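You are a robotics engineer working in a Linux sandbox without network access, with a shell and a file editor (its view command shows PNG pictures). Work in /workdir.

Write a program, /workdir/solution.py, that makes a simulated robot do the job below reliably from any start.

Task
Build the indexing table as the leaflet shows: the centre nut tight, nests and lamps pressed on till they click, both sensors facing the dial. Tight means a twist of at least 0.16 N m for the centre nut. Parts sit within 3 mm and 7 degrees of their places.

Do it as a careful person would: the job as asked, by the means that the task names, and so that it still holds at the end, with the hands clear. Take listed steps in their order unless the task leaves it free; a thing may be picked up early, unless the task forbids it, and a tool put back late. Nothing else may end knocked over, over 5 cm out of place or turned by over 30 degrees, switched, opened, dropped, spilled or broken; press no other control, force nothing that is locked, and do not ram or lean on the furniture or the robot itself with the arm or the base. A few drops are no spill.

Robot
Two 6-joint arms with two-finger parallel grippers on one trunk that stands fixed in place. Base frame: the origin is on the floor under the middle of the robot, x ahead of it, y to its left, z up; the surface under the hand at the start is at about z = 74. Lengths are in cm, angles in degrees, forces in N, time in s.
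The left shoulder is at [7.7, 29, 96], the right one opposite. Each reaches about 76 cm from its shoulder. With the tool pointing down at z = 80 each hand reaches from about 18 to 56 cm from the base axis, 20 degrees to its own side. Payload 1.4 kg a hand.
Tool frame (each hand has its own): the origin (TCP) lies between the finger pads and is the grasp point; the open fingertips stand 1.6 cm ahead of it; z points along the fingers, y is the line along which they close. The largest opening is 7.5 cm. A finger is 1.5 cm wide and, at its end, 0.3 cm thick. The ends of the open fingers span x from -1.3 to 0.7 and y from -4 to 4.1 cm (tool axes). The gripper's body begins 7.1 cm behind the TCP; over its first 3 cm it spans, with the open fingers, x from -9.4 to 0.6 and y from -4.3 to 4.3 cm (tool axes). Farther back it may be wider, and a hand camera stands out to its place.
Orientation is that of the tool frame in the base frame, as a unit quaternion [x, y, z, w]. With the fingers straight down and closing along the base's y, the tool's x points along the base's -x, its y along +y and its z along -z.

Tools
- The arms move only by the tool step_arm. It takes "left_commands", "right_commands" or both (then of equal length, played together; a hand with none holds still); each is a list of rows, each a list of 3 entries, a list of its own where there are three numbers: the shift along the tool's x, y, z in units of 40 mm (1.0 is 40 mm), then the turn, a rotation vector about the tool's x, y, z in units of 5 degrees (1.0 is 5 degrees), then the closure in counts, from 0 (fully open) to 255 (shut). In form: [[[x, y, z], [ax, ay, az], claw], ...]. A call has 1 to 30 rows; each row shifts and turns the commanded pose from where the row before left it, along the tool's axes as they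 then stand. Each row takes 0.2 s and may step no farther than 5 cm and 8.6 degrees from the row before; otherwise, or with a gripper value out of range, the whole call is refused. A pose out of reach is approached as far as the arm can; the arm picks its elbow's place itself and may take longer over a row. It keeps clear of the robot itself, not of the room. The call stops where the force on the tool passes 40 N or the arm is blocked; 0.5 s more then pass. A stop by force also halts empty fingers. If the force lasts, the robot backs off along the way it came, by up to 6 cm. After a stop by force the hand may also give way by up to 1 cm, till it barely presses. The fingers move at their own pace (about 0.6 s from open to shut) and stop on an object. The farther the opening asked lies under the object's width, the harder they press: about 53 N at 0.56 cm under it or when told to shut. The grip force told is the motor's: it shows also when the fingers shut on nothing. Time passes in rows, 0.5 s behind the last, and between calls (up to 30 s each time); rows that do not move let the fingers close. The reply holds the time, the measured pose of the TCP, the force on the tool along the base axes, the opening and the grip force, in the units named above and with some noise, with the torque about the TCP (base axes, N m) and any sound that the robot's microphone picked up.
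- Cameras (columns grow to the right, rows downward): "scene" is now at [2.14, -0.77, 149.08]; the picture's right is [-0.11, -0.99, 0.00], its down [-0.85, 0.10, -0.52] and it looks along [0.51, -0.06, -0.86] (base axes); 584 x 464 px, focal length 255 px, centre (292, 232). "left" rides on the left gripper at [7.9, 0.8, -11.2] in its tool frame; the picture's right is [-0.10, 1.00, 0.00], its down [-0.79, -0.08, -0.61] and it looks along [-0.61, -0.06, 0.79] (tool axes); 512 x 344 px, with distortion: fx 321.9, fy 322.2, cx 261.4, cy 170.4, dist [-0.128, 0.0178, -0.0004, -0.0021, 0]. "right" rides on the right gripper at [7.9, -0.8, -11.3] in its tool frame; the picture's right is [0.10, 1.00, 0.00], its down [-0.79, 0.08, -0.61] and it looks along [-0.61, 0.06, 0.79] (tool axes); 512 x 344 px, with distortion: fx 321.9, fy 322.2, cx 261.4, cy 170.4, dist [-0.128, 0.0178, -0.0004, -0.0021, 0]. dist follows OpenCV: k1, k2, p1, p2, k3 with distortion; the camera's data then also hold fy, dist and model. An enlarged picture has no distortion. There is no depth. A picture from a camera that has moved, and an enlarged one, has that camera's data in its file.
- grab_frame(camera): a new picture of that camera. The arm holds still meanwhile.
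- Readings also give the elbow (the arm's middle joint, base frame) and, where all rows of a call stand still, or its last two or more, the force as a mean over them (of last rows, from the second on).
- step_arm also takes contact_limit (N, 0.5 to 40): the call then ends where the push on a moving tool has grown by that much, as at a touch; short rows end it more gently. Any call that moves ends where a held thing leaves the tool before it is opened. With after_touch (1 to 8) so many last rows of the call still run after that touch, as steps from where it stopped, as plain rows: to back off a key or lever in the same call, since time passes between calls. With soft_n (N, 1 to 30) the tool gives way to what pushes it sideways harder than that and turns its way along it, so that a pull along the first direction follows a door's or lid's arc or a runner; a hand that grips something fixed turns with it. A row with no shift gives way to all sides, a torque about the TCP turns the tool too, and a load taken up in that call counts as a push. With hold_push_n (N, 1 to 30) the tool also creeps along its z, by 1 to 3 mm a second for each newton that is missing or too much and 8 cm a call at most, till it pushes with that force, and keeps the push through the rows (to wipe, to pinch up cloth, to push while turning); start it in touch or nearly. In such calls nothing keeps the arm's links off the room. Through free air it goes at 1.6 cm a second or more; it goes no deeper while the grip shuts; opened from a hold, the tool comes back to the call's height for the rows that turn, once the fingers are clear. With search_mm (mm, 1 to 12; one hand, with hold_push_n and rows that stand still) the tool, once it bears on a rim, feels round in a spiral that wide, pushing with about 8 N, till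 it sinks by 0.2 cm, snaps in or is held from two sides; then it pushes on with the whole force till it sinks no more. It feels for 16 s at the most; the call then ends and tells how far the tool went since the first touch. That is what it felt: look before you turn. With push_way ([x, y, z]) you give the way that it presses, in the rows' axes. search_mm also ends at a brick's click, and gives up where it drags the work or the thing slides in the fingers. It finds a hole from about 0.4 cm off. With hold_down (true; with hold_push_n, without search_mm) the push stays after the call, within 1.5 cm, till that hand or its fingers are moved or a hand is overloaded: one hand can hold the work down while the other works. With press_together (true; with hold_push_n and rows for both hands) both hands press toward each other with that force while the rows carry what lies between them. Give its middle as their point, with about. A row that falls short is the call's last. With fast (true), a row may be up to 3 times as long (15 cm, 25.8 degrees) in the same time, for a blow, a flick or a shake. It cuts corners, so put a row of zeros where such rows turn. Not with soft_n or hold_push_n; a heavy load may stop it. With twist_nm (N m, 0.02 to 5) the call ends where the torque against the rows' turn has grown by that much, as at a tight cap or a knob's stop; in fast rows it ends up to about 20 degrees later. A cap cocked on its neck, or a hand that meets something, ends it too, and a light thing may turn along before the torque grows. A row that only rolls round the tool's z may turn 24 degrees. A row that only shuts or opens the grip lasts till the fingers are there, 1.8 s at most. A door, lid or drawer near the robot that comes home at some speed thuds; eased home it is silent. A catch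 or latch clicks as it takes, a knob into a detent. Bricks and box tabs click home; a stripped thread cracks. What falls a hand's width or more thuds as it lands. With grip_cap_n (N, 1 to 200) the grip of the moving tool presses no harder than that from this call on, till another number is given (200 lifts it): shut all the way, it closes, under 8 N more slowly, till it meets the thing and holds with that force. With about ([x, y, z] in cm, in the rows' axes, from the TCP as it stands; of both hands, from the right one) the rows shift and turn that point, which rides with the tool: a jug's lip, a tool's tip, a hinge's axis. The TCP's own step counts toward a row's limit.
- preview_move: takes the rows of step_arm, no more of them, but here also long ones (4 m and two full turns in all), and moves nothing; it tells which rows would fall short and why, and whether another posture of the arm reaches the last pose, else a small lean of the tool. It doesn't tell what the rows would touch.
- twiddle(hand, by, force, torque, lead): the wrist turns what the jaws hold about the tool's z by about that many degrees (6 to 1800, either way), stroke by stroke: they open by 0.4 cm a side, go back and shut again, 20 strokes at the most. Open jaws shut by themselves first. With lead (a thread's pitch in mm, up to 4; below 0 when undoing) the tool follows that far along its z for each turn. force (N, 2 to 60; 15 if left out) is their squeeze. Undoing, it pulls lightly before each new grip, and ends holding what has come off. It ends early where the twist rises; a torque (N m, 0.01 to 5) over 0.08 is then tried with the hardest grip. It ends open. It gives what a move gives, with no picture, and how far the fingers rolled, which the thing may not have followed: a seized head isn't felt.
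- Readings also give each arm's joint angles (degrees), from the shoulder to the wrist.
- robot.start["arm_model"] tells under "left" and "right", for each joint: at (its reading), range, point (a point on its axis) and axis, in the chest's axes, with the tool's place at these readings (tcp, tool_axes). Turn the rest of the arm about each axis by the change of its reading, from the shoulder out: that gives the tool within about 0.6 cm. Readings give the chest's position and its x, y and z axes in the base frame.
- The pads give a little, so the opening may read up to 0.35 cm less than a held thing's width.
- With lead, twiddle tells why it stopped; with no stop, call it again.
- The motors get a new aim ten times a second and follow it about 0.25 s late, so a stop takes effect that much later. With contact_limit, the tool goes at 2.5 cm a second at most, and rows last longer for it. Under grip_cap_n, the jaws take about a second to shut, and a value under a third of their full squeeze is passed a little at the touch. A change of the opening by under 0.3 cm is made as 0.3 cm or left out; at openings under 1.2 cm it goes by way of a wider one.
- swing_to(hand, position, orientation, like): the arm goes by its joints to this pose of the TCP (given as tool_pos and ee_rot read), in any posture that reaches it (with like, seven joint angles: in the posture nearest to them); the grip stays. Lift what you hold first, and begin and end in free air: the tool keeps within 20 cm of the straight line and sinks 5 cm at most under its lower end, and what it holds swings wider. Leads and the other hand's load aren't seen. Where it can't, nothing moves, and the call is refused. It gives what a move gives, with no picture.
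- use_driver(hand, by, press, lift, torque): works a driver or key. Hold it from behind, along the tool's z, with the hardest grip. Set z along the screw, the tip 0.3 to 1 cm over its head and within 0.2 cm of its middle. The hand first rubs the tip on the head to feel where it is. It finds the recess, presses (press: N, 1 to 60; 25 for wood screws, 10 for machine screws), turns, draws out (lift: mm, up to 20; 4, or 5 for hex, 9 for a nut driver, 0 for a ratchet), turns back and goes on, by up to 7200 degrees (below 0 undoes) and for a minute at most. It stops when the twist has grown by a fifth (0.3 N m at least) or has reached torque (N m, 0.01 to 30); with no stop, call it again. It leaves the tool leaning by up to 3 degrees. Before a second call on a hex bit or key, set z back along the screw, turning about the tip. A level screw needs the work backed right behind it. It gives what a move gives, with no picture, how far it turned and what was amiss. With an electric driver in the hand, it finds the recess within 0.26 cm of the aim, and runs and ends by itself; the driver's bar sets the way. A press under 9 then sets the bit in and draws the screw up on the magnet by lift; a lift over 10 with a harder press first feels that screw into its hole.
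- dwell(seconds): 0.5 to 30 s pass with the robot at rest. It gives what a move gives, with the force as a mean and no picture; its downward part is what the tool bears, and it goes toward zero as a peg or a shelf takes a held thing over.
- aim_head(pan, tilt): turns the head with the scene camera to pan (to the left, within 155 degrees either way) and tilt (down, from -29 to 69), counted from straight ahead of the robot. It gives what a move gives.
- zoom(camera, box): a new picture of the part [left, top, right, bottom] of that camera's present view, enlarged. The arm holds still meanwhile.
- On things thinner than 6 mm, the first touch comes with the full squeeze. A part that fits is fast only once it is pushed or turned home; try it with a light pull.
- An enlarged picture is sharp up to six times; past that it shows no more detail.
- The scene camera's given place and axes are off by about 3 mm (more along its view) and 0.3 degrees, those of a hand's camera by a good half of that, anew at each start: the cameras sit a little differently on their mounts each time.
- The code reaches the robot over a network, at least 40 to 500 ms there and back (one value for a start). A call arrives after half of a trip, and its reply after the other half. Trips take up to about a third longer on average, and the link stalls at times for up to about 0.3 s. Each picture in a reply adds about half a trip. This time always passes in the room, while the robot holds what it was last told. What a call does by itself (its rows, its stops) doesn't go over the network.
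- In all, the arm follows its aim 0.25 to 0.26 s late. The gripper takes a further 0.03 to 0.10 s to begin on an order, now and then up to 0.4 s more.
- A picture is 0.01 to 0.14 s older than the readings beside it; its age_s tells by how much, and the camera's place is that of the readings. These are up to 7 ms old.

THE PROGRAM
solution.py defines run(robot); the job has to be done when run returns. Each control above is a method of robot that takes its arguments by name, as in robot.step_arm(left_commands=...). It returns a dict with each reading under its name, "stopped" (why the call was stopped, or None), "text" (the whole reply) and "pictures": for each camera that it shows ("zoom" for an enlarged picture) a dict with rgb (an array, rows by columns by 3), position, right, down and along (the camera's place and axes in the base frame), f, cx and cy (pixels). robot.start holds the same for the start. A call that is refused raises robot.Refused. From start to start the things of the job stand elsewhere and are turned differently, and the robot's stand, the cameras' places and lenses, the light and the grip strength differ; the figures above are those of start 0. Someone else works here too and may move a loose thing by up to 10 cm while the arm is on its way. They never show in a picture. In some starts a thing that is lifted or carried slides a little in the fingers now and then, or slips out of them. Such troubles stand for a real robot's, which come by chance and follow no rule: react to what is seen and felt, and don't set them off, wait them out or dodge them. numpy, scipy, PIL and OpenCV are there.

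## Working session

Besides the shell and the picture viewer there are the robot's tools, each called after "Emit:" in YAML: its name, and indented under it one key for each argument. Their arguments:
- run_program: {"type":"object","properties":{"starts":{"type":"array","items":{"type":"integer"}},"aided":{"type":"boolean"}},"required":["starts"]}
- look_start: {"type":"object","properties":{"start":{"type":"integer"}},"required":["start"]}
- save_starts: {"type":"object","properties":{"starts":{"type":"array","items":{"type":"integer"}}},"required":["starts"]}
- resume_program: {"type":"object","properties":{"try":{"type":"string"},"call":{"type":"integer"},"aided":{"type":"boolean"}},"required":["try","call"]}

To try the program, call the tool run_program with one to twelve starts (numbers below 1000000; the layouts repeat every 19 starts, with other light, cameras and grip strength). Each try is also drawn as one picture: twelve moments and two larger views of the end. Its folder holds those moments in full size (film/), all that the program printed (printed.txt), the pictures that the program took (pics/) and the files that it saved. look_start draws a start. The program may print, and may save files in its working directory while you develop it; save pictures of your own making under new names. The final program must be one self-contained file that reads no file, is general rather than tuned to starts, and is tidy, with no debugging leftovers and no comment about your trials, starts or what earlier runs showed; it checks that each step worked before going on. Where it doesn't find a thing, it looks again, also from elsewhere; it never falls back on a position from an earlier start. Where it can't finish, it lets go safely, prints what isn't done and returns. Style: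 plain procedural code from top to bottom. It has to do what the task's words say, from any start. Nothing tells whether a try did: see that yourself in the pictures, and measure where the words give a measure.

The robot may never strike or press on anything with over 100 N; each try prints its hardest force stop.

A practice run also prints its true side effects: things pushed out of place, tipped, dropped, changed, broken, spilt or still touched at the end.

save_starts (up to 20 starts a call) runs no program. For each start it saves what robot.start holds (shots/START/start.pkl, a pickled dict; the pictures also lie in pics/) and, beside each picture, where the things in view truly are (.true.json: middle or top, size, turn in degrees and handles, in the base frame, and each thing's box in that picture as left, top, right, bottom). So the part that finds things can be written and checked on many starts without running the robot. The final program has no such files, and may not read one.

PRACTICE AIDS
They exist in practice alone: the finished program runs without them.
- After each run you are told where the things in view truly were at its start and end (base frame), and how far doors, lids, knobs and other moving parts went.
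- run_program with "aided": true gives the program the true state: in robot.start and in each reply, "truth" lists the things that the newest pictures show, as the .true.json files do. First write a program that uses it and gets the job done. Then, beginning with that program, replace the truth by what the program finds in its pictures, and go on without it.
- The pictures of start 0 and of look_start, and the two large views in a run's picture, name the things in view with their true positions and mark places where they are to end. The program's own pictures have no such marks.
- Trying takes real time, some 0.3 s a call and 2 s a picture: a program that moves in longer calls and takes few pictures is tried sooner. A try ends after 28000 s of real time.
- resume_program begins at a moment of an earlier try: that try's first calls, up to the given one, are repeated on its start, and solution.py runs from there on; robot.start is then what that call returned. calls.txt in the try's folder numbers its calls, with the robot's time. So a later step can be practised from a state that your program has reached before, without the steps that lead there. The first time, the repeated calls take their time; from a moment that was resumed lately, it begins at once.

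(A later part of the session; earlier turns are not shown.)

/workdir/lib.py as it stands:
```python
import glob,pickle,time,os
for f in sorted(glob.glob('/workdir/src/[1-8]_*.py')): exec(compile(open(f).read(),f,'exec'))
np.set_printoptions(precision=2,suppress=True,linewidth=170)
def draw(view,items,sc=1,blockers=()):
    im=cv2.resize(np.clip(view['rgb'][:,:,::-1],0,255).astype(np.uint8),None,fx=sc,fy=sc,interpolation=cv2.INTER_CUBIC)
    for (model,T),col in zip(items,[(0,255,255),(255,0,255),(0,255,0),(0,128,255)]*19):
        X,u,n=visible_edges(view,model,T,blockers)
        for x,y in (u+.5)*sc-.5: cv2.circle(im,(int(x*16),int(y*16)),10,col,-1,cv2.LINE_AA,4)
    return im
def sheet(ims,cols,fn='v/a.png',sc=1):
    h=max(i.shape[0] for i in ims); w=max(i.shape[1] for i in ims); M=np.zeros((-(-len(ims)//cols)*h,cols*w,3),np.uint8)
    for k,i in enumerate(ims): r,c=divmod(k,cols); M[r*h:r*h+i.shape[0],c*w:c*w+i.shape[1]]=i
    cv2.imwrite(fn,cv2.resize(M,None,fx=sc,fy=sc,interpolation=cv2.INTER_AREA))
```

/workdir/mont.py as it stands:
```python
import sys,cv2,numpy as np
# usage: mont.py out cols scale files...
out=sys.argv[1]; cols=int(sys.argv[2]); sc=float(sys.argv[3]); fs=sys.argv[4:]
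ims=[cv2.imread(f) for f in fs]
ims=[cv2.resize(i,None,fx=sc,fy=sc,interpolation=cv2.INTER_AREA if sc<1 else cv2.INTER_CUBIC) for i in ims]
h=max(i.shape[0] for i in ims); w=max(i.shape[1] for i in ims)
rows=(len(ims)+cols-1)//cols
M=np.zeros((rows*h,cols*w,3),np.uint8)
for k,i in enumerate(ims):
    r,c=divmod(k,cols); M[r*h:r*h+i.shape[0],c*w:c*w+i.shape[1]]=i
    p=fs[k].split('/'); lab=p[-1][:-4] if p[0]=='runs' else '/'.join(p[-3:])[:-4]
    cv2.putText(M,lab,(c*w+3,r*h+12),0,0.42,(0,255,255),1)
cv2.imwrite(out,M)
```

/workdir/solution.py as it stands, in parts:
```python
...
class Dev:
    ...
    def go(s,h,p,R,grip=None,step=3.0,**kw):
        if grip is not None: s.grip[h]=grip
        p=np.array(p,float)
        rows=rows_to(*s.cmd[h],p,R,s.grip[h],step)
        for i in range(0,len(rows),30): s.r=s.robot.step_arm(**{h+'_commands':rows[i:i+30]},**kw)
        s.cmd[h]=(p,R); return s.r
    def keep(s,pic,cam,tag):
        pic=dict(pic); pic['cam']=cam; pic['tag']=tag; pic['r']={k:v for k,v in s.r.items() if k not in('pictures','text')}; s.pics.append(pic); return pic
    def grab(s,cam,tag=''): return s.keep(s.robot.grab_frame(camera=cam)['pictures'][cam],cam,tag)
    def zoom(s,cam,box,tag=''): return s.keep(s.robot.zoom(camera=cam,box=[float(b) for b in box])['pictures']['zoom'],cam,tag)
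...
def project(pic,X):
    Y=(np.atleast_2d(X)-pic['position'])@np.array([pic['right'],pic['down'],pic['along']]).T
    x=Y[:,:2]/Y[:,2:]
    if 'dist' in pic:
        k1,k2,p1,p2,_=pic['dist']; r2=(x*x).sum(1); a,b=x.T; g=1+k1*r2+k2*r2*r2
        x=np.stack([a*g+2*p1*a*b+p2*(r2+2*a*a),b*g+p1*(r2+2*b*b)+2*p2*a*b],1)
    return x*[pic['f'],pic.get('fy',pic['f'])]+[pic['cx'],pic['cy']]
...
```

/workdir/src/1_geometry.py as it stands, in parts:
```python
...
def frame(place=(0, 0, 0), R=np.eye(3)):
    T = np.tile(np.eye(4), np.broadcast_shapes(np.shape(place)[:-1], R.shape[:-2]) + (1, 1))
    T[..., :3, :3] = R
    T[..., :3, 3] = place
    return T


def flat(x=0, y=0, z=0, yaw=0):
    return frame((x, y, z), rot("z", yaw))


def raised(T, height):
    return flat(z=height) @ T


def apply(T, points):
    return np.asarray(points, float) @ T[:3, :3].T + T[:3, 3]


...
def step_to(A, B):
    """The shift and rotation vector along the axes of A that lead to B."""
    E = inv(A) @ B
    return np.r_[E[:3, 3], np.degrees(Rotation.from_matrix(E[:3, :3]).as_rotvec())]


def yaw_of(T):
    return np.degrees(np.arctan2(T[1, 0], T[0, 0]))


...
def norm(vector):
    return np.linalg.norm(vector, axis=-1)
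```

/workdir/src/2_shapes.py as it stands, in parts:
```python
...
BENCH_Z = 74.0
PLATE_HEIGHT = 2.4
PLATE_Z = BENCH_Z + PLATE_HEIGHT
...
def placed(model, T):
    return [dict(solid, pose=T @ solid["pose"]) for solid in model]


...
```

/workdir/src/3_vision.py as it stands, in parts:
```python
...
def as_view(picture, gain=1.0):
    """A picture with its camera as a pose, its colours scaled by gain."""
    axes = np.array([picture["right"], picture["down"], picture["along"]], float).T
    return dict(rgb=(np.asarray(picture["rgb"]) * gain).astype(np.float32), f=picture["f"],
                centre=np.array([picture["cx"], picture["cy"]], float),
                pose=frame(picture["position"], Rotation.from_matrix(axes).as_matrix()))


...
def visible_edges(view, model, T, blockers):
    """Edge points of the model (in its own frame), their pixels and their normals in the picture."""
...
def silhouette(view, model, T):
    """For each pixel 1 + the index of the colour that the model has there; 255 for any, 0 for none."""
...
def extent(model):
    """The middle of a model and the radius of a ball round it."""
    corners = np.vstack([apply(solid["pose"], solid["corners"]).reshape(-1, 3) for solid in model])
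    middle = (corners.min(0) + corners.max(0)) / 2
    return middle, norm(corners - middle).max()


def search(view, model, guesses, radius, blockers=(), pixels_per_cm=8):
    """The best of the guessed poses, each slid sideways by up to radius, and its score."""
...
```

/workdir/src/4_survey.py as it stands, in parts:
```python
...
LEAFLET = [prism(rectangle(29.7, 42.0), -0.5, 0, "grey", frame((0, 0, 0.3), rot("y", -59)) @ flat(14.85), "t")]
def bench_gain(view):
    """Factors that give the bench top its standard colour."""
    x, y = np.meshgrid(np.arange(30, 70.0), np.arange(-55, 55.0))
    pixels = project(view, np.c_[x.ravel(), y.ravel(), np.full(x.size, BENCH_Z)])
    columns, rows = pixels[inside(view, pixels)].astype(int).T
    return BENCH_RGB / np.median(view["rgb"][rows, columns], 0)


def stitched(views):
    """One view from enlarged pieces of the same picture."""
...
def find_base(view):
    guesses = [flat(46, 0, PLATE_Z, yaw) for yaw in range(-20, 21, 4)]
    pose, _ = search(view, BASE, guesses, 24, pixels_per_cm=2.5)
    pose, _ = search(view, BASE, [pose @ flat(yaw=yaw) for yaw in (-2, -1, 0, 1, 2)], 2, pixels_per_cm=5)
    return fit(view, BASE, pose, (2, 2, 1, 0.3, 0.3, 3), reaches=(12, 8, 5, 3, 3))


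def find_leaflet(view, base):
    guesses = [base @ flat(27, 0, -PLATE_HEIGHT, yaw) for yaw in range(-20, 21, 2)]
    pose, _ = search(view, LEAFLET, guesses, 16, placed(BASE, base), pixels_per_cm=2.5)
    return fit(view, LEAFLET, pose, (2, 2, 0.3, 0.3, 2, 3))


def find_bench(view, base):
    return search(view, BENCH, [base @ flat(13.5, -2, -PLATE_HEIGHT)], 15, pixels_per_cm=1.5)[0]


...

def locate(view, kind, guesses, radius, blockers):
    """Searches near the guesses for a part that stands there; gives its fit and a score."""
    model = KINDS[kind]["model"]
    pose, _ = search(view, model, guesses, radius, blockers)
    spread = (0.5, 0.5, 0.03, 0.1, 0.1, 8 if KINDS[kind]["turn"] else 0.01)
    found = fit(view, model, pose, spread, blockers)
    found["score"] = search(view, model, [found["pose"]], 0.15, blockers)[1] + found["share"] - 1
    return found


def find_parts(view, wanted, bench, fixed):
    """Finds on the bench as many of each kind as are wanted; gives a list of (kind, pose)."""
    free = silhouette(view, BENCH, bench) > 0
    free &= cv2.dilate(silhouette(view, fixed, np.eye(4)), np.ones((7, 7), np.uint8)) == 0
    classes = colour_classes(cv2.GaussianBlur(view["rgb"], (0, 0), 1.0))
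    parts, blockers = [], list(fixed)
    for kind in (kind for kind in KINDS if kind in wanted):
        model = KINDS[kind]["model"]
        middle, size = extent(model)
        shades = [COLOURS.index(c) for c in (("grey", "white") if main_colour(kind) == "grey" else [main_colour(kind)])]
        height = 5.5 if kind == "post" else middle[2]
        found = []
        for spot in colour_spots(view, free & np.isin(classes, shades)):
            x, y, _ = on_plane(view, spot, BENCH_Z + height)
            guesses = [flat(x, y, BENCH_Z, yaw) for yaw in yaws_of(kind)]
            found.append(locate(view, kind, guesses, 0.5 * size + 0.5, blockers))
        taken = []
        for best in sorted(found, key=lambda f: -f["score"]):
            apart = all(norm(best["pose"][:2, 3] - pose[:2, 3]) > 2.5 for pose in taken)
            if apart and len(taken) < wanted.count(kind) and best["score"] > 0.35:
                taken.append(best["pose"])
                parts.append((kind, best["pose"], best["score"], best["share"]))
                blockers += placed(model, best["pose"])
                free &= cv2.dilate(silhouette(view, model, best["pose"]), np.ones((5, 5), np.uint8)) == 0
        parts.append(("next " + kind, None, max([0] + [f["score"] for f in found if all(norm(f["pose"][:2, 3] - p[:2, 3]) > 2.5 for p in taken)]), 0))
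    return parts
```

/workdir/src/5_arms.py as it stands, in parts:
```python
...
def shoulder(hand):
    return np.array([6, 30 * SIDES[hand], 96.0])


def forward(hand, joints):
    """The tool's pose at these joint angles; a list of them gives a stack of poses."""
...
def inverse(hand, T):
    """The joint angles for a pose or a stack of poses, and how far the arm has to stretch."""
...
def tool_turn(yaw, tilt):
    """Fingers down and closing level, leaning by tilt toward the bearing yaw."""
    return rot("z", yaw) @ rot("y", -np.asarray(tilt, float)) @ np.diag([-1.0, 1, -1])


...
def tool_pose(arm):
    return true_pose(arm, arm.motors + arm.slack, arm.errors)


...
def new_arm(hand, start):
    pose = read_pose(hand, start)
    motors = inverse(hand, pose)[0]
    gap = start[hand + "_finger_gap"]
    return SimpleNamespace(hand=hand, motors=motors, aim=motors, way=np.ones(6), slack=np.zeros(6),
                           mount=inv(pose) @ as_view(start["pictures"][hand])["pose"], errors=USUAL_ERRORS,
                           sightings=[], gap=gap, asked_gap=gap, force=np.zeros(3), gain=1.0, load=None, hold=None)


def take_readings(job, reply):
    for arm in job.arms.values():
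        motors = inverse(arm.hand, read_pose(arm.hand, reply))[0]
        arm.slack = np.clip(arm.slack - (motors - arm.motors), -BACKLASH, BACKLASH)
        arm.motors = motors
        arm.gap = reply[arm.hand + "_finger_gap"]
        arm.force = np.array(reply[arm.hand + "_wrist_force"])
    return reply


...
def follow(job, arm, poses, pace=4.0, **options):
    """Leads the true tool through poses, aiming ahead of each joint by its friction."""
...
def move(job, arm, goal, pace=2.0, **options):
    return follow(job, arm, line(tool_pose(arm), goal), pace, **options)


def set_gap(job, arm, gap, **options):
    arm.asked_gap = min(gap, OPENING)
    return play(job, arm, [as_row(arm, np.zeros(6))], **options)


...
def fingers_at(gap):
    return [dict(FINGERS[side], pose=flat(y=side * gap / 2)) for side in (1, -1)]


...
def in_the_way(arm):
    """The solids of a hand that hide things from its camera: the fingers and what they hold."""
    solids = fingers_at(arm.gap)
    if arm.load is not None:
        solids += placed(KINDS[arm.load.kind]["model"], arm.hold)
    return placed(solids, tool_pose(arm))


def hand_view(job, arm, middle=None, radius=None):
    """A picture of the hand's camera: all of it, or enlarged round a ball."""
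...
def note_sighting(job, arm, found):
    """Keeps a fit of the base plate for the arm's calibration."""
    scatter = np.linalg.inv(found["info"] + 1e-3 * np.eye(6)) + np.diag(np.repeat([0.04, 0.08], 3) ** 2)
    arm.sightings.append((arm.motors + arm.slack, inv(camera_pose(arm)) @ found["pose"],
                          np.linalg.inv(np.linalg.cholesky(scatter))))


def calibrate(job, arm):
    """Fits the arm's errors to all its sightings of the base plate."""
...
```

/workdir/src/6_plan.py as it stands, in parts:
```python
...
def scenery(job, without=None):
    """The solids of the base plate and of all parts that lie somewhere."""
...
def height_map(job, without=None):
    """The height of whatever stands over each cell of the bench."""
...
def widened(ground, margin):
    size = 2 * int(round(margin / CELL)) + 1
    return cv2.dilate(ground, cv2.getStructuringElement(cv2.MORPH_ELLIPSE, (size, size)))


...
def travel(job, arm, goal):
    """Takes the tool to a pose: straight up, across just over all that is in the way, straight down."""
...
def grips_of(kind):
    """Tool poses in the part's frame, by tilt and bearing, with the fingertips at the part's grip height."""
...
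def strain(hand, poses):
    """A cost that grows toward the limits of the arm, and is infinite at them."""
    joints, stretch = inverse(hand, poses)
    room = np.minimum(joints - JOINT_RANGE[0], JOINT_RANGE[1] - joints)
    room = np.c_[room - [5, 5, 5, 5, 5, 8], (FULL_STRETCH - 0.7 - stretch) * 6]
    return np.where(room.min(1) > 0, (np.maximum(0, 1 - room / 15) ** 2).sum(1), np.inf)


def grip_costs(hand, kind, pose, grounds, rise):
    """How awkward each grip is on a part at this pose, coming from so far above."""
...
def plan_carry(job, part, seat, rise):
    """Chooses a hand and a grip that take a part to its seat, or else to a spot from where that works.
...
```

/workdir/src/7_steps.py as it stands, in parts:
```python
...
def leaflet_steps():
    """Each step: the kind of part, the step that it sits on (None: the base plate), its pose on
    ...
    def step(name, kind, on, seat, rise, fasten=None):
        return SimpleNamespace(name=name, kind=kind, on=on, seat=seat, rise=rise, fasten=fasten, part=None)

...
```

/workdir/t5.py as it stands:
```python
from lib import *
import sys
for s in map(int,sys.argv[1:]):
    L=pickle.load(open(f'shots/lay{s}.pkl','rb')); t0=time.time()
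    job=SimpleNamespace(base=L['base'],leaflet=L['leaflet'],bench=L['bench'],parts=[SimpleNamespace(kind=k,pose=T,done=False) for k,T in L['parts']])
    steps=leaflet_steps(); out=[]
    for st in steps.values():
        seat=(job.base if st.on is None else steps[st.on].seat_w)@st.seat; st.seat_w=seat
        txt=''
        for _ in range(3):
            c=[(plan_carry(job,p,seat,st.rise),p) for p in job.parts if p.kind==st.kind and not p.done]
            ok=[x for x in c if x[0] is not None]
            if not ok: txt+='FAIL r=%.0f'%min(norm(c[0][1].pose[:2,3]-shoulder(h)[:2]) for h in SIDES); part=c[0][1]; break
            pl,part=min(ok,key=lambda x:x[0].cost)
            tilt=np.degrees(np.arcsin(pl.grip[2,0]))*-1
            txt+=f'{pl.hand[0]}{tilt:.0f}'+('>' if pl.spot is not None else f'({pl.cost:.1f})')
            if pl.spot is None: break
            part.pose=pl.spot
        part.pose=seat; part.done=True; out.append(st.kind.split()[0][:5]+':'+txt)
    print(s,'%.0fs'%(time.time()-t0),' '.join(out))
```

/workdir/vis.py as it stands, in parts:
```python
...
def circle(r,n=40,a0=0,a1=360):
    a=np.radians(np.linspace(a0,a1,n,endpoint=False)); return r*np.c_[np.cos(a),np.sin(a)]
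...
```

```bash
cd /workdir && python3 - <<'E'
s=open('src/4_survey.py').read()
s=s.replace('''def locate(view, kind, guesses, radius, blockers):
    """Searches near the guesses for a part that stands there; gives its fit and a score."""''','''def locate(view, kind, guesses, radius, blockers, height_spread=0.03):
    """Searches near the guesses for a part that rests there; gives its fit and a score."""''')
s=s.replace('(0.5, 0.5, 0.03, 0.1, 0.1,','(0.5, 0.5, height_spread, 0.1, 0.1,')
s=s.replace('''parts.append((kind, best["pose"], best["score"], best["share"]))''','''parts.append((kind, best["pose"]))''')
a=s.index('        parts.append(("next'); b=s.index('    return parts',a)
s=s[:a]+s[b:]
s+='''
def park(job, arm):
    """Takes a hand out of the head camera's way."""
    side = SIDES[arm.hand]
    pose = frame((14, 58 * side, 101), tool_turn(60 * side, 0))
    if norm(tool_pose(arm)[:3, 3] - pose[:3, 3]) < 3:
        return
    if job.base is None:
        follow(job, arm, forward(arm.hand, np.linspace(arm.motors, inverse(arm.hand, pose)[0], 20)))
    else:
        travel(job, arm, pose)


def bench_pictures(job):
    """The head camera's whole view, and its view of the bench enlarged four times."""
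    for arm in job.arms.values():
        park(job, arm)
    picture = job.robot.grab_frame(camera="scene")["pictures"]["scene"]
    gain = bench_gain(as_view(picture))
    wide = as_view(picture, gain)
    size = np.array(wide["rgb"].shape[1::-1])
    piece = size // 4
    corners = project(wide, [(x, y, z) for x in (20, 86) for y in (-74, 74) for z in (BENCH_Z, BENCH_Z + 7)])
    low, high = np.clip(corners.min(0), 0, size), np.clip(corners.max(0), 0, size)
    starts = [np.linspace(a, b - n, int(np.ceil((b - a) / (n - 2)))).astype(int) for a, b, n in zip(low, high, piece)]
    boxes = [np.r_[left, top, (left, top) + piece].tolist() for left in starts[0] for top in starts[1]]
    close = stitched([as_view(job.robot.zoom(camera="scene", box=box)["pictures"]["zoom"], gain) for box in boxes])
    return wide, close

'''
open('src/4_survey.py','w').write(s)
E
cat > src/8_job.py <<'E'

def survey(job):
    """Finds the base plate, the leaflet and the loose parts with the head camera."""
    wide, close = bench_pictures(job)
    found = find_base(close)
    if job.base is None:
        job.base = flat(*found["pose"][:2, 3], PLATE_Z, yaw_of(found["pose"]))
    wide["pose"] = close["pose"] = job.base @ inv(found["pose"]) @ close["pose"]
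    job.leaflet = find_leaflet(wide, job.base)["pose"]
    job.bench = find_bench(wide, job.base)
    wanted = [step.kind for step in job.steps.values() if step.part is None]
    job.parts = [step.part for step in job.steps.values() if step.part is not None]
    fixed = scenery(job) + placed(LEAFLET, job.leaflet)
    job.parts += [SimpleNamespace(kind=kind, pose=pose) for kind, pose in find_parts(close, wanted, job.bench, fixed)]


def calibrate_on_base(job, arm):
    """Looks at the base plate from several sides and fits the arm's errors."""
    middle = apply(job.base, (1.5, -2, 0))
    x, y, _ = middle - shoulder(arm.hand)
    for turn, tilt, distance in ((0, 0, 32), (-55, 5, 29), (-20, 25, 27), (20, 0, 25), (55, 15, 27)):
        R = tool_turn(np.degrees(np.arctan2(y, x)) + turn, tilt + np.arange(0, 30, 5))
        poses = frame(middle - R @ (distance * np.array([-0.42, 0, 0.9]) + arm.mount[:3, 3]), R)
        poses[:, 2, 3] = np.maximum(poses[:, 2, 3], PLATE_Z + 13)
        travel(job, arm, poses[(strain(arm.hand, poses) + 0.1 * np.arange(len(poses))).argmin()])
        view = hand_view(job, arm)
        if not arm.sightings:
            on_plate = silhouette(view, BASE[:1], job.base) > 0
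            arm.gain = arm.gain * 146 / np.median(view["rgb"][on_plate], 0)
            view = hand_view(job, arm)
        blockers = in_the_way(arm) + scenery(job)[len(BASE):]
        guesses = [job.base @ flat(yaw=yaw) for yaw in range(-8, 9, 2)]
        pose, _ = search(view, BASE, guesses, 4, blockers, pixels_per_cm=4)
        found = fit(view, BASE, pose, (2, 2, 2, 5, 5, 5), blockers, (14, 10, 7, 5, 3, 2))
        if found["share"] > 0.45:
            note_sighting(job, arm, found)
            calibrate(job, arm)


def settle(job, arm, goal, point, sideways=0.05, upright=0.15, tries=4):
    """Moves until a point of the tool is where the goal pose has it."""
    for _ in range(tries):
        move(job, arm, goal)
        miss = apply(tool_pose(arm), point) - apply(goal, point)
        if norm(miss[:2]) < sideways and abs(miss[2]) < upright:
            return True
    return False


def close_view(job, arm, kind, pose, spare=1.0):
    middle, size = extent(KINDS[kind]["model"])
    return hand_view(job, arm, apply(pose, middle), size + spare)


def pick_up(job, arm, part, grip):
    kind = KINDS[part.kind]
    arm.asked_gap = kind["width"] + JAW_PLAY
    travel(job, arm, raised(part.pose @ grip, HOVER))
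    guesses = [part.pose @ flat(yaw=yaw) for yaw in ((-8, 0, 8) if kind["turn"] else (0,))]
    found = locate(close_view(job, arm, part.kind, part.pose), part.kind, guesses, 1.0,
                   in_the_way(arm) + scenery(job, part), 0.15)
    if found["score"] < 0.3:
        return False
    move(job, arm, raised(found["pose"] @ grip, 0.8))
    settle(job, arm, found["pose"] @ grip, (0, 0, 1.1), 0.15, 0.12)
    hold = inv(tool_pose(arm)) @ found["pose"]
    set_gap(job, arm, 0)
    if abs(arm.gap - kind["width"]) > 0.6:
        return False
    hold[1, 3] = 0
    arm.load, arm.hold, part.pose = part, hold, None
    return True


def measure_hold(job, arm):
    kind, guess = arm.load.kind, tool_pose(arm) @ arm.hold
    view = close_view(job, arm, kind, guess, 0.6)
    blockers = placed(fingers_at(arm.gap), tool_pose(arm))
    pose, _ = search(view, KINDS[kind]["model"], [guess], 0.5, blockers, 16)
    found = fit(view, KINDS[kind]["model"], pose, (0.3, 0.3, 0.3, 2, 2, 3 if KINDS[kind]["turn"] else 0.01), blockers, (10, 6, 4, 3))
    arm.hold = inv(tool_pose(arm)) @ found["pose"]
    return found


def see_base(job, arm):
    """The pose of the base plate as this arm sees it now."""
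    view = hand_view(job, arm)
    model = BASE + [solid for step in job.steps.values() if step.part is not None
                    for solid in placed(KINDS[step.kind]["model"], inv(job.base) @ step.part.pose)]
    found = fit(view, model, job.base, (0.2, 0.2, 0.2, 0.3, 0.3, 0.3), in_the_way(arm))
    if found["share"] > 0.4:
        note_sighting(job, arm, found)
    return found


def new_job(robot):
    job = SimpleNamespace(robot=robot, base=None, steps=leaflet_steps(), parts=[],
                          arms={hand: new_arm(hand, robot.start) for hand in SIDES},
                          wide={hand: as_view(robot.start["pictures"][hand]) for hand in SIDES})
    take_readings(job, robot.aim_head(pan=0, tilt=58))
    return job

E
cat > devhooks.py <<'E'

# ======== dev hooks
import pickle, time, os, base64, traceback
np.set_printoptions(precision=2,suppress=True,linewidth=200)
_LOG=open('log.txt','w'); _N=[0,0,0.]; _T0=time.time()
def log(*a):
    print('[%d %.0f]'%(_N[1],_N[2]),*[round(float(x),3) if isinstance(x,(float,np.floating)) else x for x in a],file=_LOG,flush=True)
def _draw(view,items,blockers=()):
    im=np.clip(view['rgb'][:,:,::-1],0,255).astype(np.uint8).copy()
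    for (model,T),col in zip(items,[(0,255,255),(255,0,255),(0,255,0),(0,128,255)]*19):
        X,u,n=visible_edges(view,model,T,blockers)
        for x,y in u: cv2.circle(im,(int(x*16),int(y*16)),9,col,-1,cv2.LINE_AA,4)
    return im
_fit=fit; KEEP=[False]
def fit(view,model,T,spread,blockers=(),reaches=(6,4,3,2)):
    f=_fit(view,model,T,spread,blockers,reaches)
    if view['rgb'].shape[1]==512:
        _N[0]+=1; os.makedirs('f',exist_ok=True)
        im=_draw(view,[(model,f['pose'])],blockers); cv2.putText(im,'%d c%d %.2f'%(_N[0],_N[1],f['share']),(4,14),0,.5,(0,0,255),1)
        cv2.imwrite('f/%03d.jpg'%_N[0],im)
        name=next((k for k,v in KINDS.items() if v['model'] is model),'model')
        log('   fit',_N[0],name,'share %.2f n %d'%(f['share'],f['count']),step_to(T,f['pose']))
        if KEEP[0]: pickle.dump(dict(rgb=cv2.imencode('.png',np.clip(view['rgb'],0,255).astype('uint8'))[1],view={k:view[k] for k in('f','centre','pose')},name=name,T=T,pose=f['pose'],blockers=blockers,spread=spread,model=model),open('f/%03d.pkl'%_N[0],'wb'))
    return f
class _Robot:
    def __init__(s,r): s._r=r; s.start=r.start; s.Refused=r.Refused; s.last=r.start
    def __getattr__(s,n):
        def call(**kw):
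            r=getattr(s._r,n)(**kw); _N[1]+=1
            if 'time_s' in r: _N[2]=r['time_s']; s.last=r
            opts={k:v for k,v in kw.items() if not k.endswith('commands')}
            if n not in('zoom','grab_frame'):
                h=kw.get('hand') or ('left' if 'left_commands' in kw else 'right')
                extra={k:v for k,v in r.items() if k not in s.start and k not in('stopped','text','pictures','truth')}
                if VERBOSE[0] or r.get('stopped') or extra: log('  ',n,h[0],len(kw.get(h+'_commands',[])),opts or '','F',r.get(h+'_wrist_force'),'gap',r.get(h+'_finger_gap'),r.get(h+'_finger_force'),r.get('stopped') or '',extra or '')
            return r
        return call
VERBOSE=[True]
def checkpoint(job,name):
    d={k:v for k,v in vars(job).items() if k not in('robot','wide')}
    d['wide']={h:dict(v,rgb=np.zeros((344,512,0))) for h,v in job.wide.items()}
    pickle.dump((d,_N[1]),open(f'ck_{name}.pkl','wb')); log('checkpoint',name,'call',_N[1])
def restore(robot,blob):
    d,n=pickle.loads(base64.b64decode(blob)); _N[1]=n
    return SimpleNamespace(robot=robot,**d)
def shot(job,name,cam='scene',at=None,mag=5):
    p=job.robot.grab_frame(camera=cam)['pictures'][cam]
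    if at is not None:
        v=as_view(p); size=np.array(p['rgb'].shape[1::-1]); c=np.clip(project(v,at),size/mag/2,size-size/mag/2)
        p=job.robot.zoom(camera=cam,box=np.r_[c-size/mag/2,c+size/mag/2].tolist())['pictures']['zoom']
    cv2.imwrite(f's_{name}.jpg',p['rgb'][:,:,::-1]); return p
E
cat > build.py <<'E'
# usage: build.py [exp.py [checkpoint.pkl]]  -> solution.py
import sys,glob,base64
s=''.join(open(f).read() for f in sorted(glob.glob('/workdir/src/[1-8]_*.py')))
if len(sys.argv)>1:
    s+=open('/workdir/devhooks.py').read()
    if len(sys.argv)>2: s+='BLOB=%r\n'%base64.b64encode(open(sys.argv[2],'rb').read())
    s+=open(sys.argv[1]).read()
open('/workdir/solution.py','w').write(s.rstrip('\n')+'\n'); compile(s,'solution','exec')
E
cat > x1.py <<'E'
def run(robot):
    robot=_Robot(robot); KEEP[0]=True
    job=new_job(robot); survey(job); log('base',job.base[:3,3],len(job.parts))
    VERBOSE[0]=False
    for arm in job.arms.values():
        calibrate_on_base(job,arm); log(arm.hand,arm.errors); park(job,arm)
    checkpoint(job,'cal'); VERBOSE[0]=True
    st=job.steps['tall bush']; part=next(p for p in job.parts if p.kind==st.kind)
    plan=plan_carry(job,part,job.base@st.seat,st.rise); arm=job.arms[plan.hand]
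    log('pick',pick_up(job,arm,part,plan.grip))
    goal=job.base@st.seat@plan.release@inv(plan.grip)   # part pose
    goal=job.base@st.seat@plan.release@arm.hold; goal=flat(*(job.base@st.seat)[:3,3],yaw_of(goal))
    travel(job,arm,raised(goal@inv(arm.hold),st.rise+2.5))
    h0=arm.hold; measure_hold(job,arm); log('hold',step_to(h0,arm.hold),arm.hold[:3,3])
    for up in(1.6,0.9,0.5):
        b=see_base(job,arm); g=b['pose']@inv(job.base)@goal
        log('part rel',step_to(g,tool_pose(arm)@arm.hold))
        move(job,arm,raised(g@inv(arm.hold),st.rise+up))
    b=see_base(job,arm); g=b['pose']@inv(job.base)@goal
    log('part rel',step_to(g,tool_pose(arm)@arm.hold))
    checkpoint(job,'hover')
    for z in(7.2,6.6,6.0,5,3,1,0.3,0,-.3,-.6):
        move(job,arm,raised(g@inv(arm.hold),z),1.0); log(z,'part rel',step_to(g,tool_pose(arm)@arm.hold),'lag',arm.aim-arm.motors)
    h0=arm.hold; measure_hold(job,arm); log('hold',step_to(h0,arm.hold))
    set_gap(job,arm,4.4); part.pose=goal; st.part=part; arm.load=None
    move(job,arm,raised(tool_pose(arm),9)); see_base(job,arm)
E
python3 build.py x1.py
```

```text
(no output)
```

Emit:
run_program:
  starts: [0]

```text
start 0: the program ran to its end; ended at 85 s after 64 calls; force stops 0; side effects: none; picture: runs/011_start0/film.png
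truly, at the start (base frame, cm): short bush middle [31.6, -18.4, 74.6], turned 41.0 degrees; tall bush middle [51.5, 18.7, 74.9], turned -76.0 degrees; drive crank middle [32.2, -30.2, 75.4], turned 146.0 degrees; star wheel middle [39.4, 37.1, 75.8], turned 179.0 degrees; dial plate middle [69.6, 38.9, 75.1], turned -157.0 degrees; red workpiece middle [48.1, -42.7, 75.2], turned -153.0 degrees; yellow workpiece middle [30.9, -9.7, 75.2], turned 45.0 degrees; green workpiece middle [34.9, -50.9, 75.2], turned 61.0 degrees; blue workpiece middle [67.4, -32.7, 75.2], turned -131.0 degrees; sensor post middle [37.6, 27.2, 77.6], turned 137.0 degrees; light sensor middle [48.7, 39.6, 75.4], turned -104.0 degrees; sensor post middle [61.8, 13.7, 77.6], turned -41.0 degrees; light sensor middle [31.7, 38.9, 75.4], turned 109.0 degrees; centre nut middle [31.3, 3.8, 74.8], turned 169.0 degrees; dial nest middle [45.3, -32.2, 74.9], turned 119.0 degrees; dial nest middle [45.7, -21.7, 74.9], turned 49.0 degrees
truly, at the end (base frame, cm): short bush middle [31.6, -18.4, 74.6], turned 41.0 degrees; tall bush middle [46.0, 2.0, 77.5], turned -78.0 degrees; drive crank middle [32.2, -30.2, 75.4], turned 146.0 degrees; star wheel middle [39.4, 37.1, 75.8], turned 179.0 degrees; dial plate middle [69.6, 38.9, 75.1], turned -157.0 degrees; red workpiece middle [48.1, -42.7, 75.2], turned -153.0 degrees; yellow workpiece middle [30.9, -9.7, 75.2], turned 45.0 degrees; green workpiece middle [34.9, -50.9, 75.2], turned 61.0 degrees; blue workpiece middle [67.4, -32.7, 75.2], turned -131.0 degrees; sensor post middle [37.6, 27.2, 77.6], turned 137.0 degrees; light sensor middle [48.7, 39.6, 75.4], turned -104.0 degrees; sensor post middle [61.8, 13.7, 77.6], turned -41.0 degrees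; light sensor middle [31.7, 38.9, 75.4], turned 109.0 degrees; centre nut middle [31.3, 3.8, 74.8], turned 169.0 degrees; dial nest middle [45.3, -32.2, 74.9], turned 119.0 degrees; dial nest middle [45.7, -21.7, 74.9], turned 49.0 degrees
```

```bash
cd /workdir
cat runs/011_start0/log.txt | cut -c1-190; python3 mont.py v/a.png 3 1 runs/011_start0/f/{001,004,011,012,013,017}.jpg
```

```text
[1 1]    aim_head r 0 {'pan': 0, 'tilt': 58} F [0.6, 0.4, 0.2] gap 7.5 0.0  
[2 5]    step_arm l 15  F [0.0, -0.8, 0.3] gap 7.5 0.0  {"left joints allow a turn about the tool's z of": [110.0, -140.0]}
[3 7]    step_arm r 10  F [0.7, 2.6, -0.6] gap 7.5 0.1  {"right joints allow a turn about the tool's z of": [130.0, -110.0]}
[12 7] base [45.67  1.96 76.4 ] 20
[13 19]    step_arm l 20  F [1.3, -1.1, 0.5] gap 7.5 0.1  {"left joints allow a turn about the tool's z of": [120.0, -120.0]}
[15 19]    fit 1 model share 0.83 n 361 [ 0.24 -0.24  0.08  1.12 -0.3   0.47]
[16 22]    step_arm l 9  F [1.4, -1.1, 1.4] gap 7.5 0.1  {"left joints allow a turn about the tool's z of": [50.0, -190.0]}
[17 22]    fit 2 model share 0.91 n 245 [ 0.09 -0.53 -0.16 -0.02  0.24  0.21]
[18 25]    step_arm l 7  F [3.1, -1.4, 0.2] gap 7.5 0.0  {"left joints allow a turn about the tool's z of": [90.0, -150.0]}
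[19 25]    fit 3 model share 0.86 n 323 [ 0.17 -0.43 -0.05 -0.06  0.16 -0.02]
[20 28]    step_arm l 8  F [0.3, 1.2, -0.2] gap 7.5 0.0  {"left joints allow a turn about the tool's z of": [140.0, -100.0]}
[21 28]    fit 4 model share 0.80 n 358 [ 0.31  0.08  0.04  0.02  0.05 -0.28]
[22 30]    step_arm l 6  F [0.4, -0.7, 0.2] gap 7.5 0.1  {"left joints allow a turn about the tool's z of": [180.0, -50.0]}
[23 30]    fit 5 model share 0.85 n 343 [-0.03 -0.04  0.09 -0.16 -0.03  0.09]
[23 30] left [ 0.79 -0.05  0.25 -0.59  0.96 -0.83 -0.75 -0.16 -0.    0.2   0.26  0.06  0.05  0.14  0.13 -0.05  0.07  0.03]
[24 35]    step_arm l 22  F [1.2, 2.2, 1.3] gap 7.5 0.0  {"left joints allow a turn about the tool's z of": [110.0, -140.0]}
[25 40]    step_arm r 20  F [0.3, 0.3, 1.1] gap 7.5 0.0  {"right joints allow a turn about the tool's z of": [120.0, -120.0]}
[27 40]    fit 6 model share 0.81 n 388 [ 0.07  0.13  0.3   0.52  0.01 -1.37]
[28 43]    step_arm r 9  F [-4.3, -4.2, -1.0] gap 7.5 0.1  {"right joints allow a turn about the tool's z of": [50.0, -190.0]}
[29 43]    fit 7 model share 0.90 n 318 [ 0.05  0.03  0.1  -0.58  0.03 -0.3 ]
[30 45]    step_arm r 7  F [2.9, 3.6, 1.2] gap 7.5 0.1  {"right joints allow a turn about the tool's z of": [90.0, -150.0]}
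[31 45]    fit 8 model share 0.90 n 386 [ 0.3   0.13  0.09  0.15 -0.16 -0.14]
[32 48]    step_arm r 7  F [-3.5, -2.0, -0.4] gap 7.5 0.1  {"right joints allow a turn about the tool's z of": [140.0, -100.0]}
[33 48]    fit 9 model share 0.81 n 364 [ 0.08  0.28 -0.11  0.02  0.19  0.12]
[34 50]    step_arm r 6  F [3.4, 1.2, -0.1] gap 7.5 0.2  {"right joints allow a turn about the tool's z of": [180.0, -50.0]}
[35 50]    fit 10 model share 0.88 n 269 [0.03 0.41 0.01 0.22 0.12 0.22]
[35 50] right [-0.13  0.   -0.08 -0.06  0.06 -1.64 -0.46  0.14 -0.32  0.1   0.26  0.05  0.07 -0.08 -0.1   0.3   0.05 -0.  ]
[36 56]    step_arm r 22  F [1.3, -1.8, 0.7] gap 7.5 0.0  {"right joints allow a turn about the tool's z of": [130.0, -110.0]}
[36 56] checkpoint cal call 36
[37 60]    step_arm l 18  F [-0.2, -0.6, 0.8] gap 4.39 0.0  {"left joints allow a turn about the tool's z of": [130.0, -100.0]}
[38 60]    fit 11 tall bush share 0.40 n 60 [ 0.05 -0.   -0.08 -0.    0.    0.  ]
[39 62]    step_arm l 3  F [-3.7, 1.6, 0.9] gap 4.39 0.0  {"left joints allow a turn about the tool's z of": [130.0, -110.0]}
[40 63]    step_arm l 2  F [0.4, -0.2, 0.2] gap 4.39 0.1  {"left joints allow a turn about the tool's z of": [130.0, -100.0]}
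[41 64]    step_arm l 1  F [-0.2, -0.3, 1.6] gap 2.64 52.8  {'left_mean force': [-0.29, -0.01, 2.06], 'right_mean force': [0.78, -1.57, 0.84], "left joints allow a turn about the tool's z of
[41 64] pick True
[42 66]    step_arm l 11  F [2.8, -2.5, 0.2] gap 2.64 53.3  {"left joints allow a turn about the tool's z of": [150.0, -80.0]}
[43 66]    fit 12 tall bush share 0.40 n 43 [-0.02  0.   -0.06 -0.3   0.55  0.  ]
[43 66] hold [ 0.25  0.1  -0.05 -0.3   0.55  0.  ] [0.27 0.1  2.46]
[44 66]    fit 13 model share 0.85 n 291 [ 0.17 -0.17  0.02 -0.2  -0.06 -0.08]
[44 66] part rel [-0.23  0.28  9.41  0.29  1.64 -0.07]
[45 68]    step_arm l 2  F [3.3, -1.9, -0.5] gap 2.64 52.8  {"left joints allow a turn about the tool's z of": [150.0, -80.0]}
[46 68]    fit 14 model share 0.81 n 286 [-0.01  0.04  0.02  0.1   0.05  0.03]
[46 68] part rel [0.21 0.08 8.74 0.19 0.5  0.06]
[47 69]    step_arm l 2  F [3.7, -2.0, 0.3] gap 2.64 53.7  {"left joints allow a turn about the tool's z of": [160.0, -80.0]}
[48 69]    fit 15 model share 0.82 n 286 [-0.01  0.05  0.01  0.1   0.05  0.03]
[48 69] part rel [ 0.06 -0.11  8.82 -0.24 -0.31 -0.12]
[49 71]    step_arm l 3  F [2.6, -1.2, 0.9] gap 2.64 53.2  {"left joints allow a turn about the tool's z of": [160.0, -80.0]}
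[50 71]    fit 16 model share 0.85 n 274 [ 0.04 -0.    0.05  0.04  0.05 -0.01]
[50 71] part rel [-0.07  0.04  8.01  0.09  0.03  0.14]
[50 71] checkpoint hover call 50
[51 72]    step_arm l 2  F [-0.5, 0.7, -0.8] gap 2.64 53.1  {"left joints allow a turn about the tool's z of": [150.0, -80.0]}
[51 72] 7.2 part rel [-0.12  0.03  7.    0.19  0.55 -0.08] lag [ 0.14  0.24  0.37 -0.46  0.09  0.21]
[52 73]    step_arm l 2  F [0.5, -1.9, 0.1] gap 2.64 53.0  {"left joints allow a turn about the tool's z of": [150.0, -80.0]}
[52 73] 6.6 part rel [-0.21  0.12  6.51  0.1   0.38  0.03] lag [ 0.13 -0.3  -0.1  -0.53 -0.4  -0.24]
[53 74]    step_arm l 3  F [-0.9, 1.2, 0.1] gap 2.64 53.2  {"left joints allow a turn about the tool's z of": [150.0, -80.0]}
[53 74] 6.0 part rel [-0.2   0.13  5.87  0.22  0.49  0.1 ] lag [ 0.19  0.75 -0.19 -0.89 -0.49 -0.17]
[54 75]    step_arm l 2  F [-3.1, 2.0, -0.9] gap 2.64 52.9  {"left joints allow a turn about the tool's z of": [150.0, -80.0]}
[54 75] 5 part rel [-0.22  0.15  4.82  0.38  0.68 -0.03] lag [ 0.15  0.38  0.11 -1.59 -0.65  0.23]
[55 76]    step_arm l 3  F [1.7, -1.0, -1.3] gap 2.64 52.9  {"left joints allow a turn about the tool's z of": [150.0, -80.0]}
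[55 76] 3 part rel [-0.19  0.13  2.58  0.21  0.42 -0.25] lag [ 0.18  0.15 -0.44 -1.25 -0.82  0.01]
[56 78]    step_arm l 3  F [-1.6, 0.7, 0.3] gap 2.64 52.7  {"left joints allow a turn about the tool's z of": [150.0, -80.0]}
[56 78] 1 part rel [-0.17  0.09  1.38 -0.02  0.24  0.1 ] lag [ 0.22  0.72 -0.6  -1.87 -0.85 -0.16]
[57 79]    step_arm l 3  F [-2.7, 1.2, 0.5] gap 2.64 52.3  {"left joints allow a turn about the tool's z of": [150.0, -80.0]}
[57 79] 0.3 part rel [-0.2   0.13  0.16  0.26  0.56 -0.09] lag [ 0.22  0.51 -0.48 -2.37 -1.03  0.17]
[58 80]    step_arm l 2  F [-1.2, -1.2, 2.8] gap 2.64 52.9  {"left joints allow a turn about the tool's z of": [150.0, -80.0]}
[58 80] 0 part rel [-0.17  0.1   0.07  0.17  0.43 -0.09] lag [ 0.19  0.51 -0.35 -2.98 -1.19 -0.4 ]
[59 81]    step_arm l 2  F [-0.4, -0.8, 5.7] gap 2.64 52.8  {"left joints allow a turn about the tool's z of": [150.0, -80.0]}
[59 81] -0.3 part rel [-0.13  0.12  0.07  0.23  0.36 -0.05] lag [ 0.26  0.79  0.05 -4.08 -1.15 -0.44]
[60 82]    step_arm l 2  F [-3.2, 0.6, 7.1] gap 2.64 53.2  {"left joints allow a turn about the tool's z of": [150.0, -80.0]}
[60 82] -0.6 part rel [-0.13  0.11  0.01  0.23  0.36 -0.05] lag [ 0.22  1.27  0.64 -5.56 -1.16 -0.55]
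[61 82]    fit 17 tall bush share 0.52 n 42 [ 0.05  0.02 -0.    0.2  -0.45 -0.  ]
[61 82] hold [ 0.12 -0.05 -0.    0.2  -0.45 -0.  ]
[62 83]    step_arm l 1  F [-0.3, 0.2, 1.2] gap 4.44 0.0  {'left_mean force': [-1.27, 0.2, 2.56], 'right_mean force': [0.47, -1.11, 0.46], "left joints allow a turn about the tool's z of": [
[63 85]    step_arm l 7  F [-1.1, -0.5, -1.4] gap 4.44 0.0  {"left joints allow a turn about the tool's z of": [150.0, -80.0]}
[64 85]    fit 18 model share 0.81 n 340 [-0.    0.04 -0.03  0.11  0.09 -0.  ]
```

View /workdir/v/a.png

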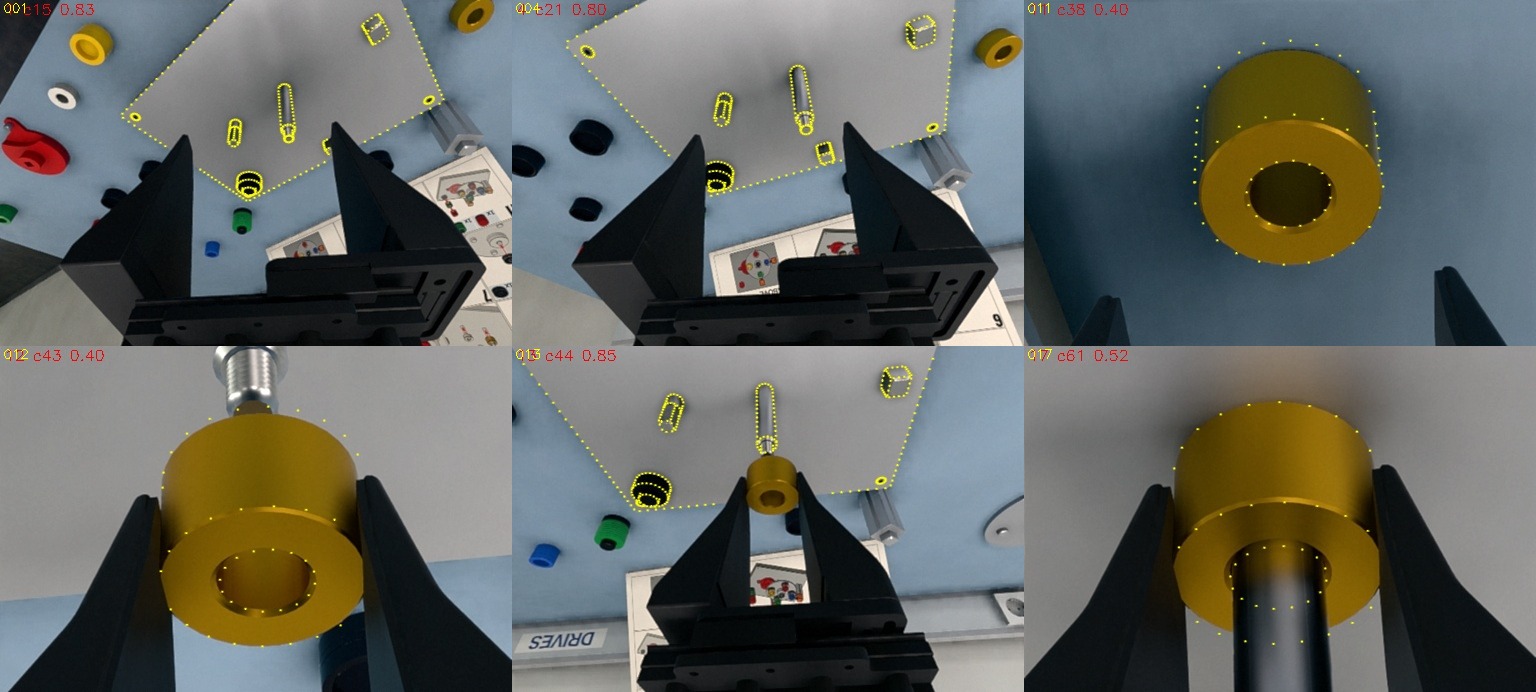

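```bash
cd /workdir && sed -i 's/^PLATE_HEIGHT = 2.4/PLATE_HEIGHT = 2.6/' src/2_shapes.py && python3 - <<'E'
s=open('devhooks.py').read()
s=s.replace("""and k not in('stopped','text','pictures','truth')}""","""and k not in('stopped','text','pictures','truth') and 'allow' not in k and 'mean' not in k}""")
s+='''
_play=play; _DYN=[]
def play(job,arm,rows,**o):
    r=_play(job,arm,rows,**o)
    _DYN.append((arm.hand,arm.aim.copy(),arm.motors.copy(),arm.way.copy(),r[arm.hand+'_wrist_force'],r[arm.hand+'_torque'],len(rows),bool(o) or bool(r['stopped'])))
    if len(_DYN)%10==0: pickle.dump(_DYN,open('dyn.pkl','wb'))
    return r
'''
open('devhooks.py','w').write(s)
E
cat > x2.py <<'E'
def run(robot):
    robot=_Robot(robot); VERBOSE[0]=False
    job=new_job(robot); survey(job); log('base',job.base[:3,3],len(job.parts))
    out=[]
    for arm in job.arms.values():
        calibrate_on_base(job,arm); log(arm.hand,arm.errors); seen=set()
        for part in sorted(job.parts,key=lambda p:norm(p.pose[:2,3]-shoulder(arm.hand)[:2])):
            if part.kind in seen or (part.pose[1,3]-job.base[1,3]+2)*SIDES[arm.hand]<0: continue
            seen.add(part.kind)
            g=height_map(job); gs=[widened(g,m) for m in(.25,.9,2)]; up=HOVER if part.kind!='dial' else 8
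            c=grip_costs(arm.hand,part.kind,raised(part.pose,up),gs,0); G=grips_of(part.kind)
            c-=np.where(TILTS<0,TILTS/25,TILTS/45)[:,None]**2
            for want in(-15,5,25,50):
                k=np.unravel_index((c+np.abs(TILTS-want)[:,None]/3+np.random.rand(*c.shape)*.3).argmin(),c.shape)
                travel(job,arm,raised(part.pose,up)@G[k])
                v=close_view(job,arm,part.kind,part.pose,0.3)
                out.append(dict(kind=part.kind,pose=part.pose,view=dict(v,rgb=np.clip(v['rgb'],0,255).astype('uint8')),blockers=in_the_way(arm)+scenery(job,part),tilt=TILTS[k[0]]))
        for x,y,z,r in((0,0,5,4),(0,-7,2,2.5),(9.6,0,.7,2),(8.5,-12.5,1,2.7)):
            P=job.base@flat(x,y,z); c=grip_costs(arm.hand,'nut',raised(P,4),gs,0); G=grips_of('nut')
            if not np.isfinite(c.min()): continue
            travel(job,arm,raised(P,4)@G[np.unravel_index(c.argmin(),c.shape)]); v=hand_view(job,arm,P[:3,3],r)
            out.append(dict(kind='base',pose=job.base,view=dict(v,rgb=np.clip(v['rgb'],0,255).astype('uint8')),blockers=in_the_way(arm),tilt=0))
        park(job,arm)
    pickle.dump(out,open('views.pkl','wb'))
E
python3 build.py x2.py
```

```text
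(no output)
```

Emit:
run_program:
  starts: [5]

```text
start 5: the program ran to its end; ended at 267 s after 173 calls; force stops 0; side effects: none; picture: runs/012_start5/film.png
truly, at the start (base frame, cm): short bush middle [34.3, -13.0, 74.6], turned 39.0 degrees; tall bush middle [37.5, 18.3, 74.9], turned -6.0 degrees; drive crank middle [33.7, -28.8, 75.4], turned -89.0 degrees; star wheel middle [37.6, 29.9, 75.8], turned -140.0 degrees; dial plate middle [58.3, 45.2, 75.1], turned 14.0 degrees; yellow workpiece middle [43.2, -35.9, 75.2], turned 5.0 degrees; green workpiece middle [64.6, -14.0, 75.2], turned -93.0 degrees; blue workpiece middle [42.4, -49.1, 75.2], turned 24.0 degrees; sensor post middle [37.6, 46.8, 77.6], turned 44.0 degrees; light sensor middle [35.3, 41.1, 75.4], turned -49.0 degrees; sensor post middle [48.2, 30.0, 77.6], turned -61.0 degrees; light sensor middle [54.2, 20.2, 75.4], turned -102.0 degrees; centre nut middle [43.8, 42.2, 74.8], turned 142.0 degrees; dial nest middle [43.8, -42.2, 74.9], turned 116.0 degrees; dial nest middle [50.9, -33.9, 74.9], turned 145.0 degrees; dial nest middle [35.5, -42.6, 74.9], turned -158.0 degrees
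truly, at the end (base frame, cm): short bush middle [34.3, -13.0, 74.6], turned 39.0 degrees; tall bush middle [37.5, 18.3, 74.9], turned -6.0 degrees; drive crank middle [33.7, -28.8, 75.4], turned -89.0 degrees; star wheel middle [37.6, 29.9, 75.8], turned -140.0 degrees; dial plate middle [58.3, 45.2, 75.1], turned 14.0 degrees; red workpiece middle [58.8, -27.6, 75.2], turned 70.0 degrees; yellow workpiece middle [43.2, -35.9, 75.2], turned 5.0 degrees; green workpiece middle [64.6, -14.0, 75.2], turned -93.0 degrees; blue workpiece middle [42.4, -49.1, 75.2], turned 24.0 degrees; sensor post middle [37.6, 46.8, 77.6], turned 44.0 degrees; light sensor middle [35.3, 41.1, 75.4], turned -49.0 degrees; sensor post middle [48.2, 30.0, 77.6], turned -61.0 degrees; light sensor middle [54.2, 20.2, 75.4], turned -102.0 degrees; centre nut middle [41.9, 47.8, 74.8], turned 142.0 degrees; dial nest middle [43.8, -42.2, 74.9], turned 116.0 degrees; dial nest middle [50.9, -33.9, 74.9], turned 145.0 degrees
```

```bash
cd /workdir && cat > t6.py <<'E'
from lib import *
V=pickle.load(open('runs/012_start5/views.pkl','rb'))
print([(v['kind'],int(v['tilt'])) for v in V if v['tilt']>25 or v['kind']=='base'])
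ims=[V[i]['view']['rgb'][:,60:452,::-1] for i in range(len(V)) if V[i]['kind']!='base' and (i+1==len(V) or V[i+1]['kind']!=V[i]['kind'])]
gam=lambda im:(255*(im/255.)**.65).astype('uint8')
sheet([gam(i) for i in ims[:8]],4,'v/a.png'); sheet([gam(i) for i in ims[8:]],4,'v/b.png')
E
python3 t6.py
```

```text
[('star wheel', 50), ('sensor', 50), ('tall bush', 50), ('post', 50), ('nut', 50), ('dial', 50), ('base', 0), ('base', 0), ('base', 0), ('base', 0), ('crank', 50), ('nest', 50), ('short bush', 50), ('yellow workpiece', 50), ('blue workpiece', 50), ('red lamp', 50), ('red workpiece', 50), ('green workpiece', 30), ('green workpiece', 30), ('green workpiece', 30), ('green workpiece', 50), ('green lamp', 40), ('green lamp', 40), ('green lamp', 40), ('green lamp', 50), ('base', 0), ('base', 0), ('base', 0), ('base', 0)]
```

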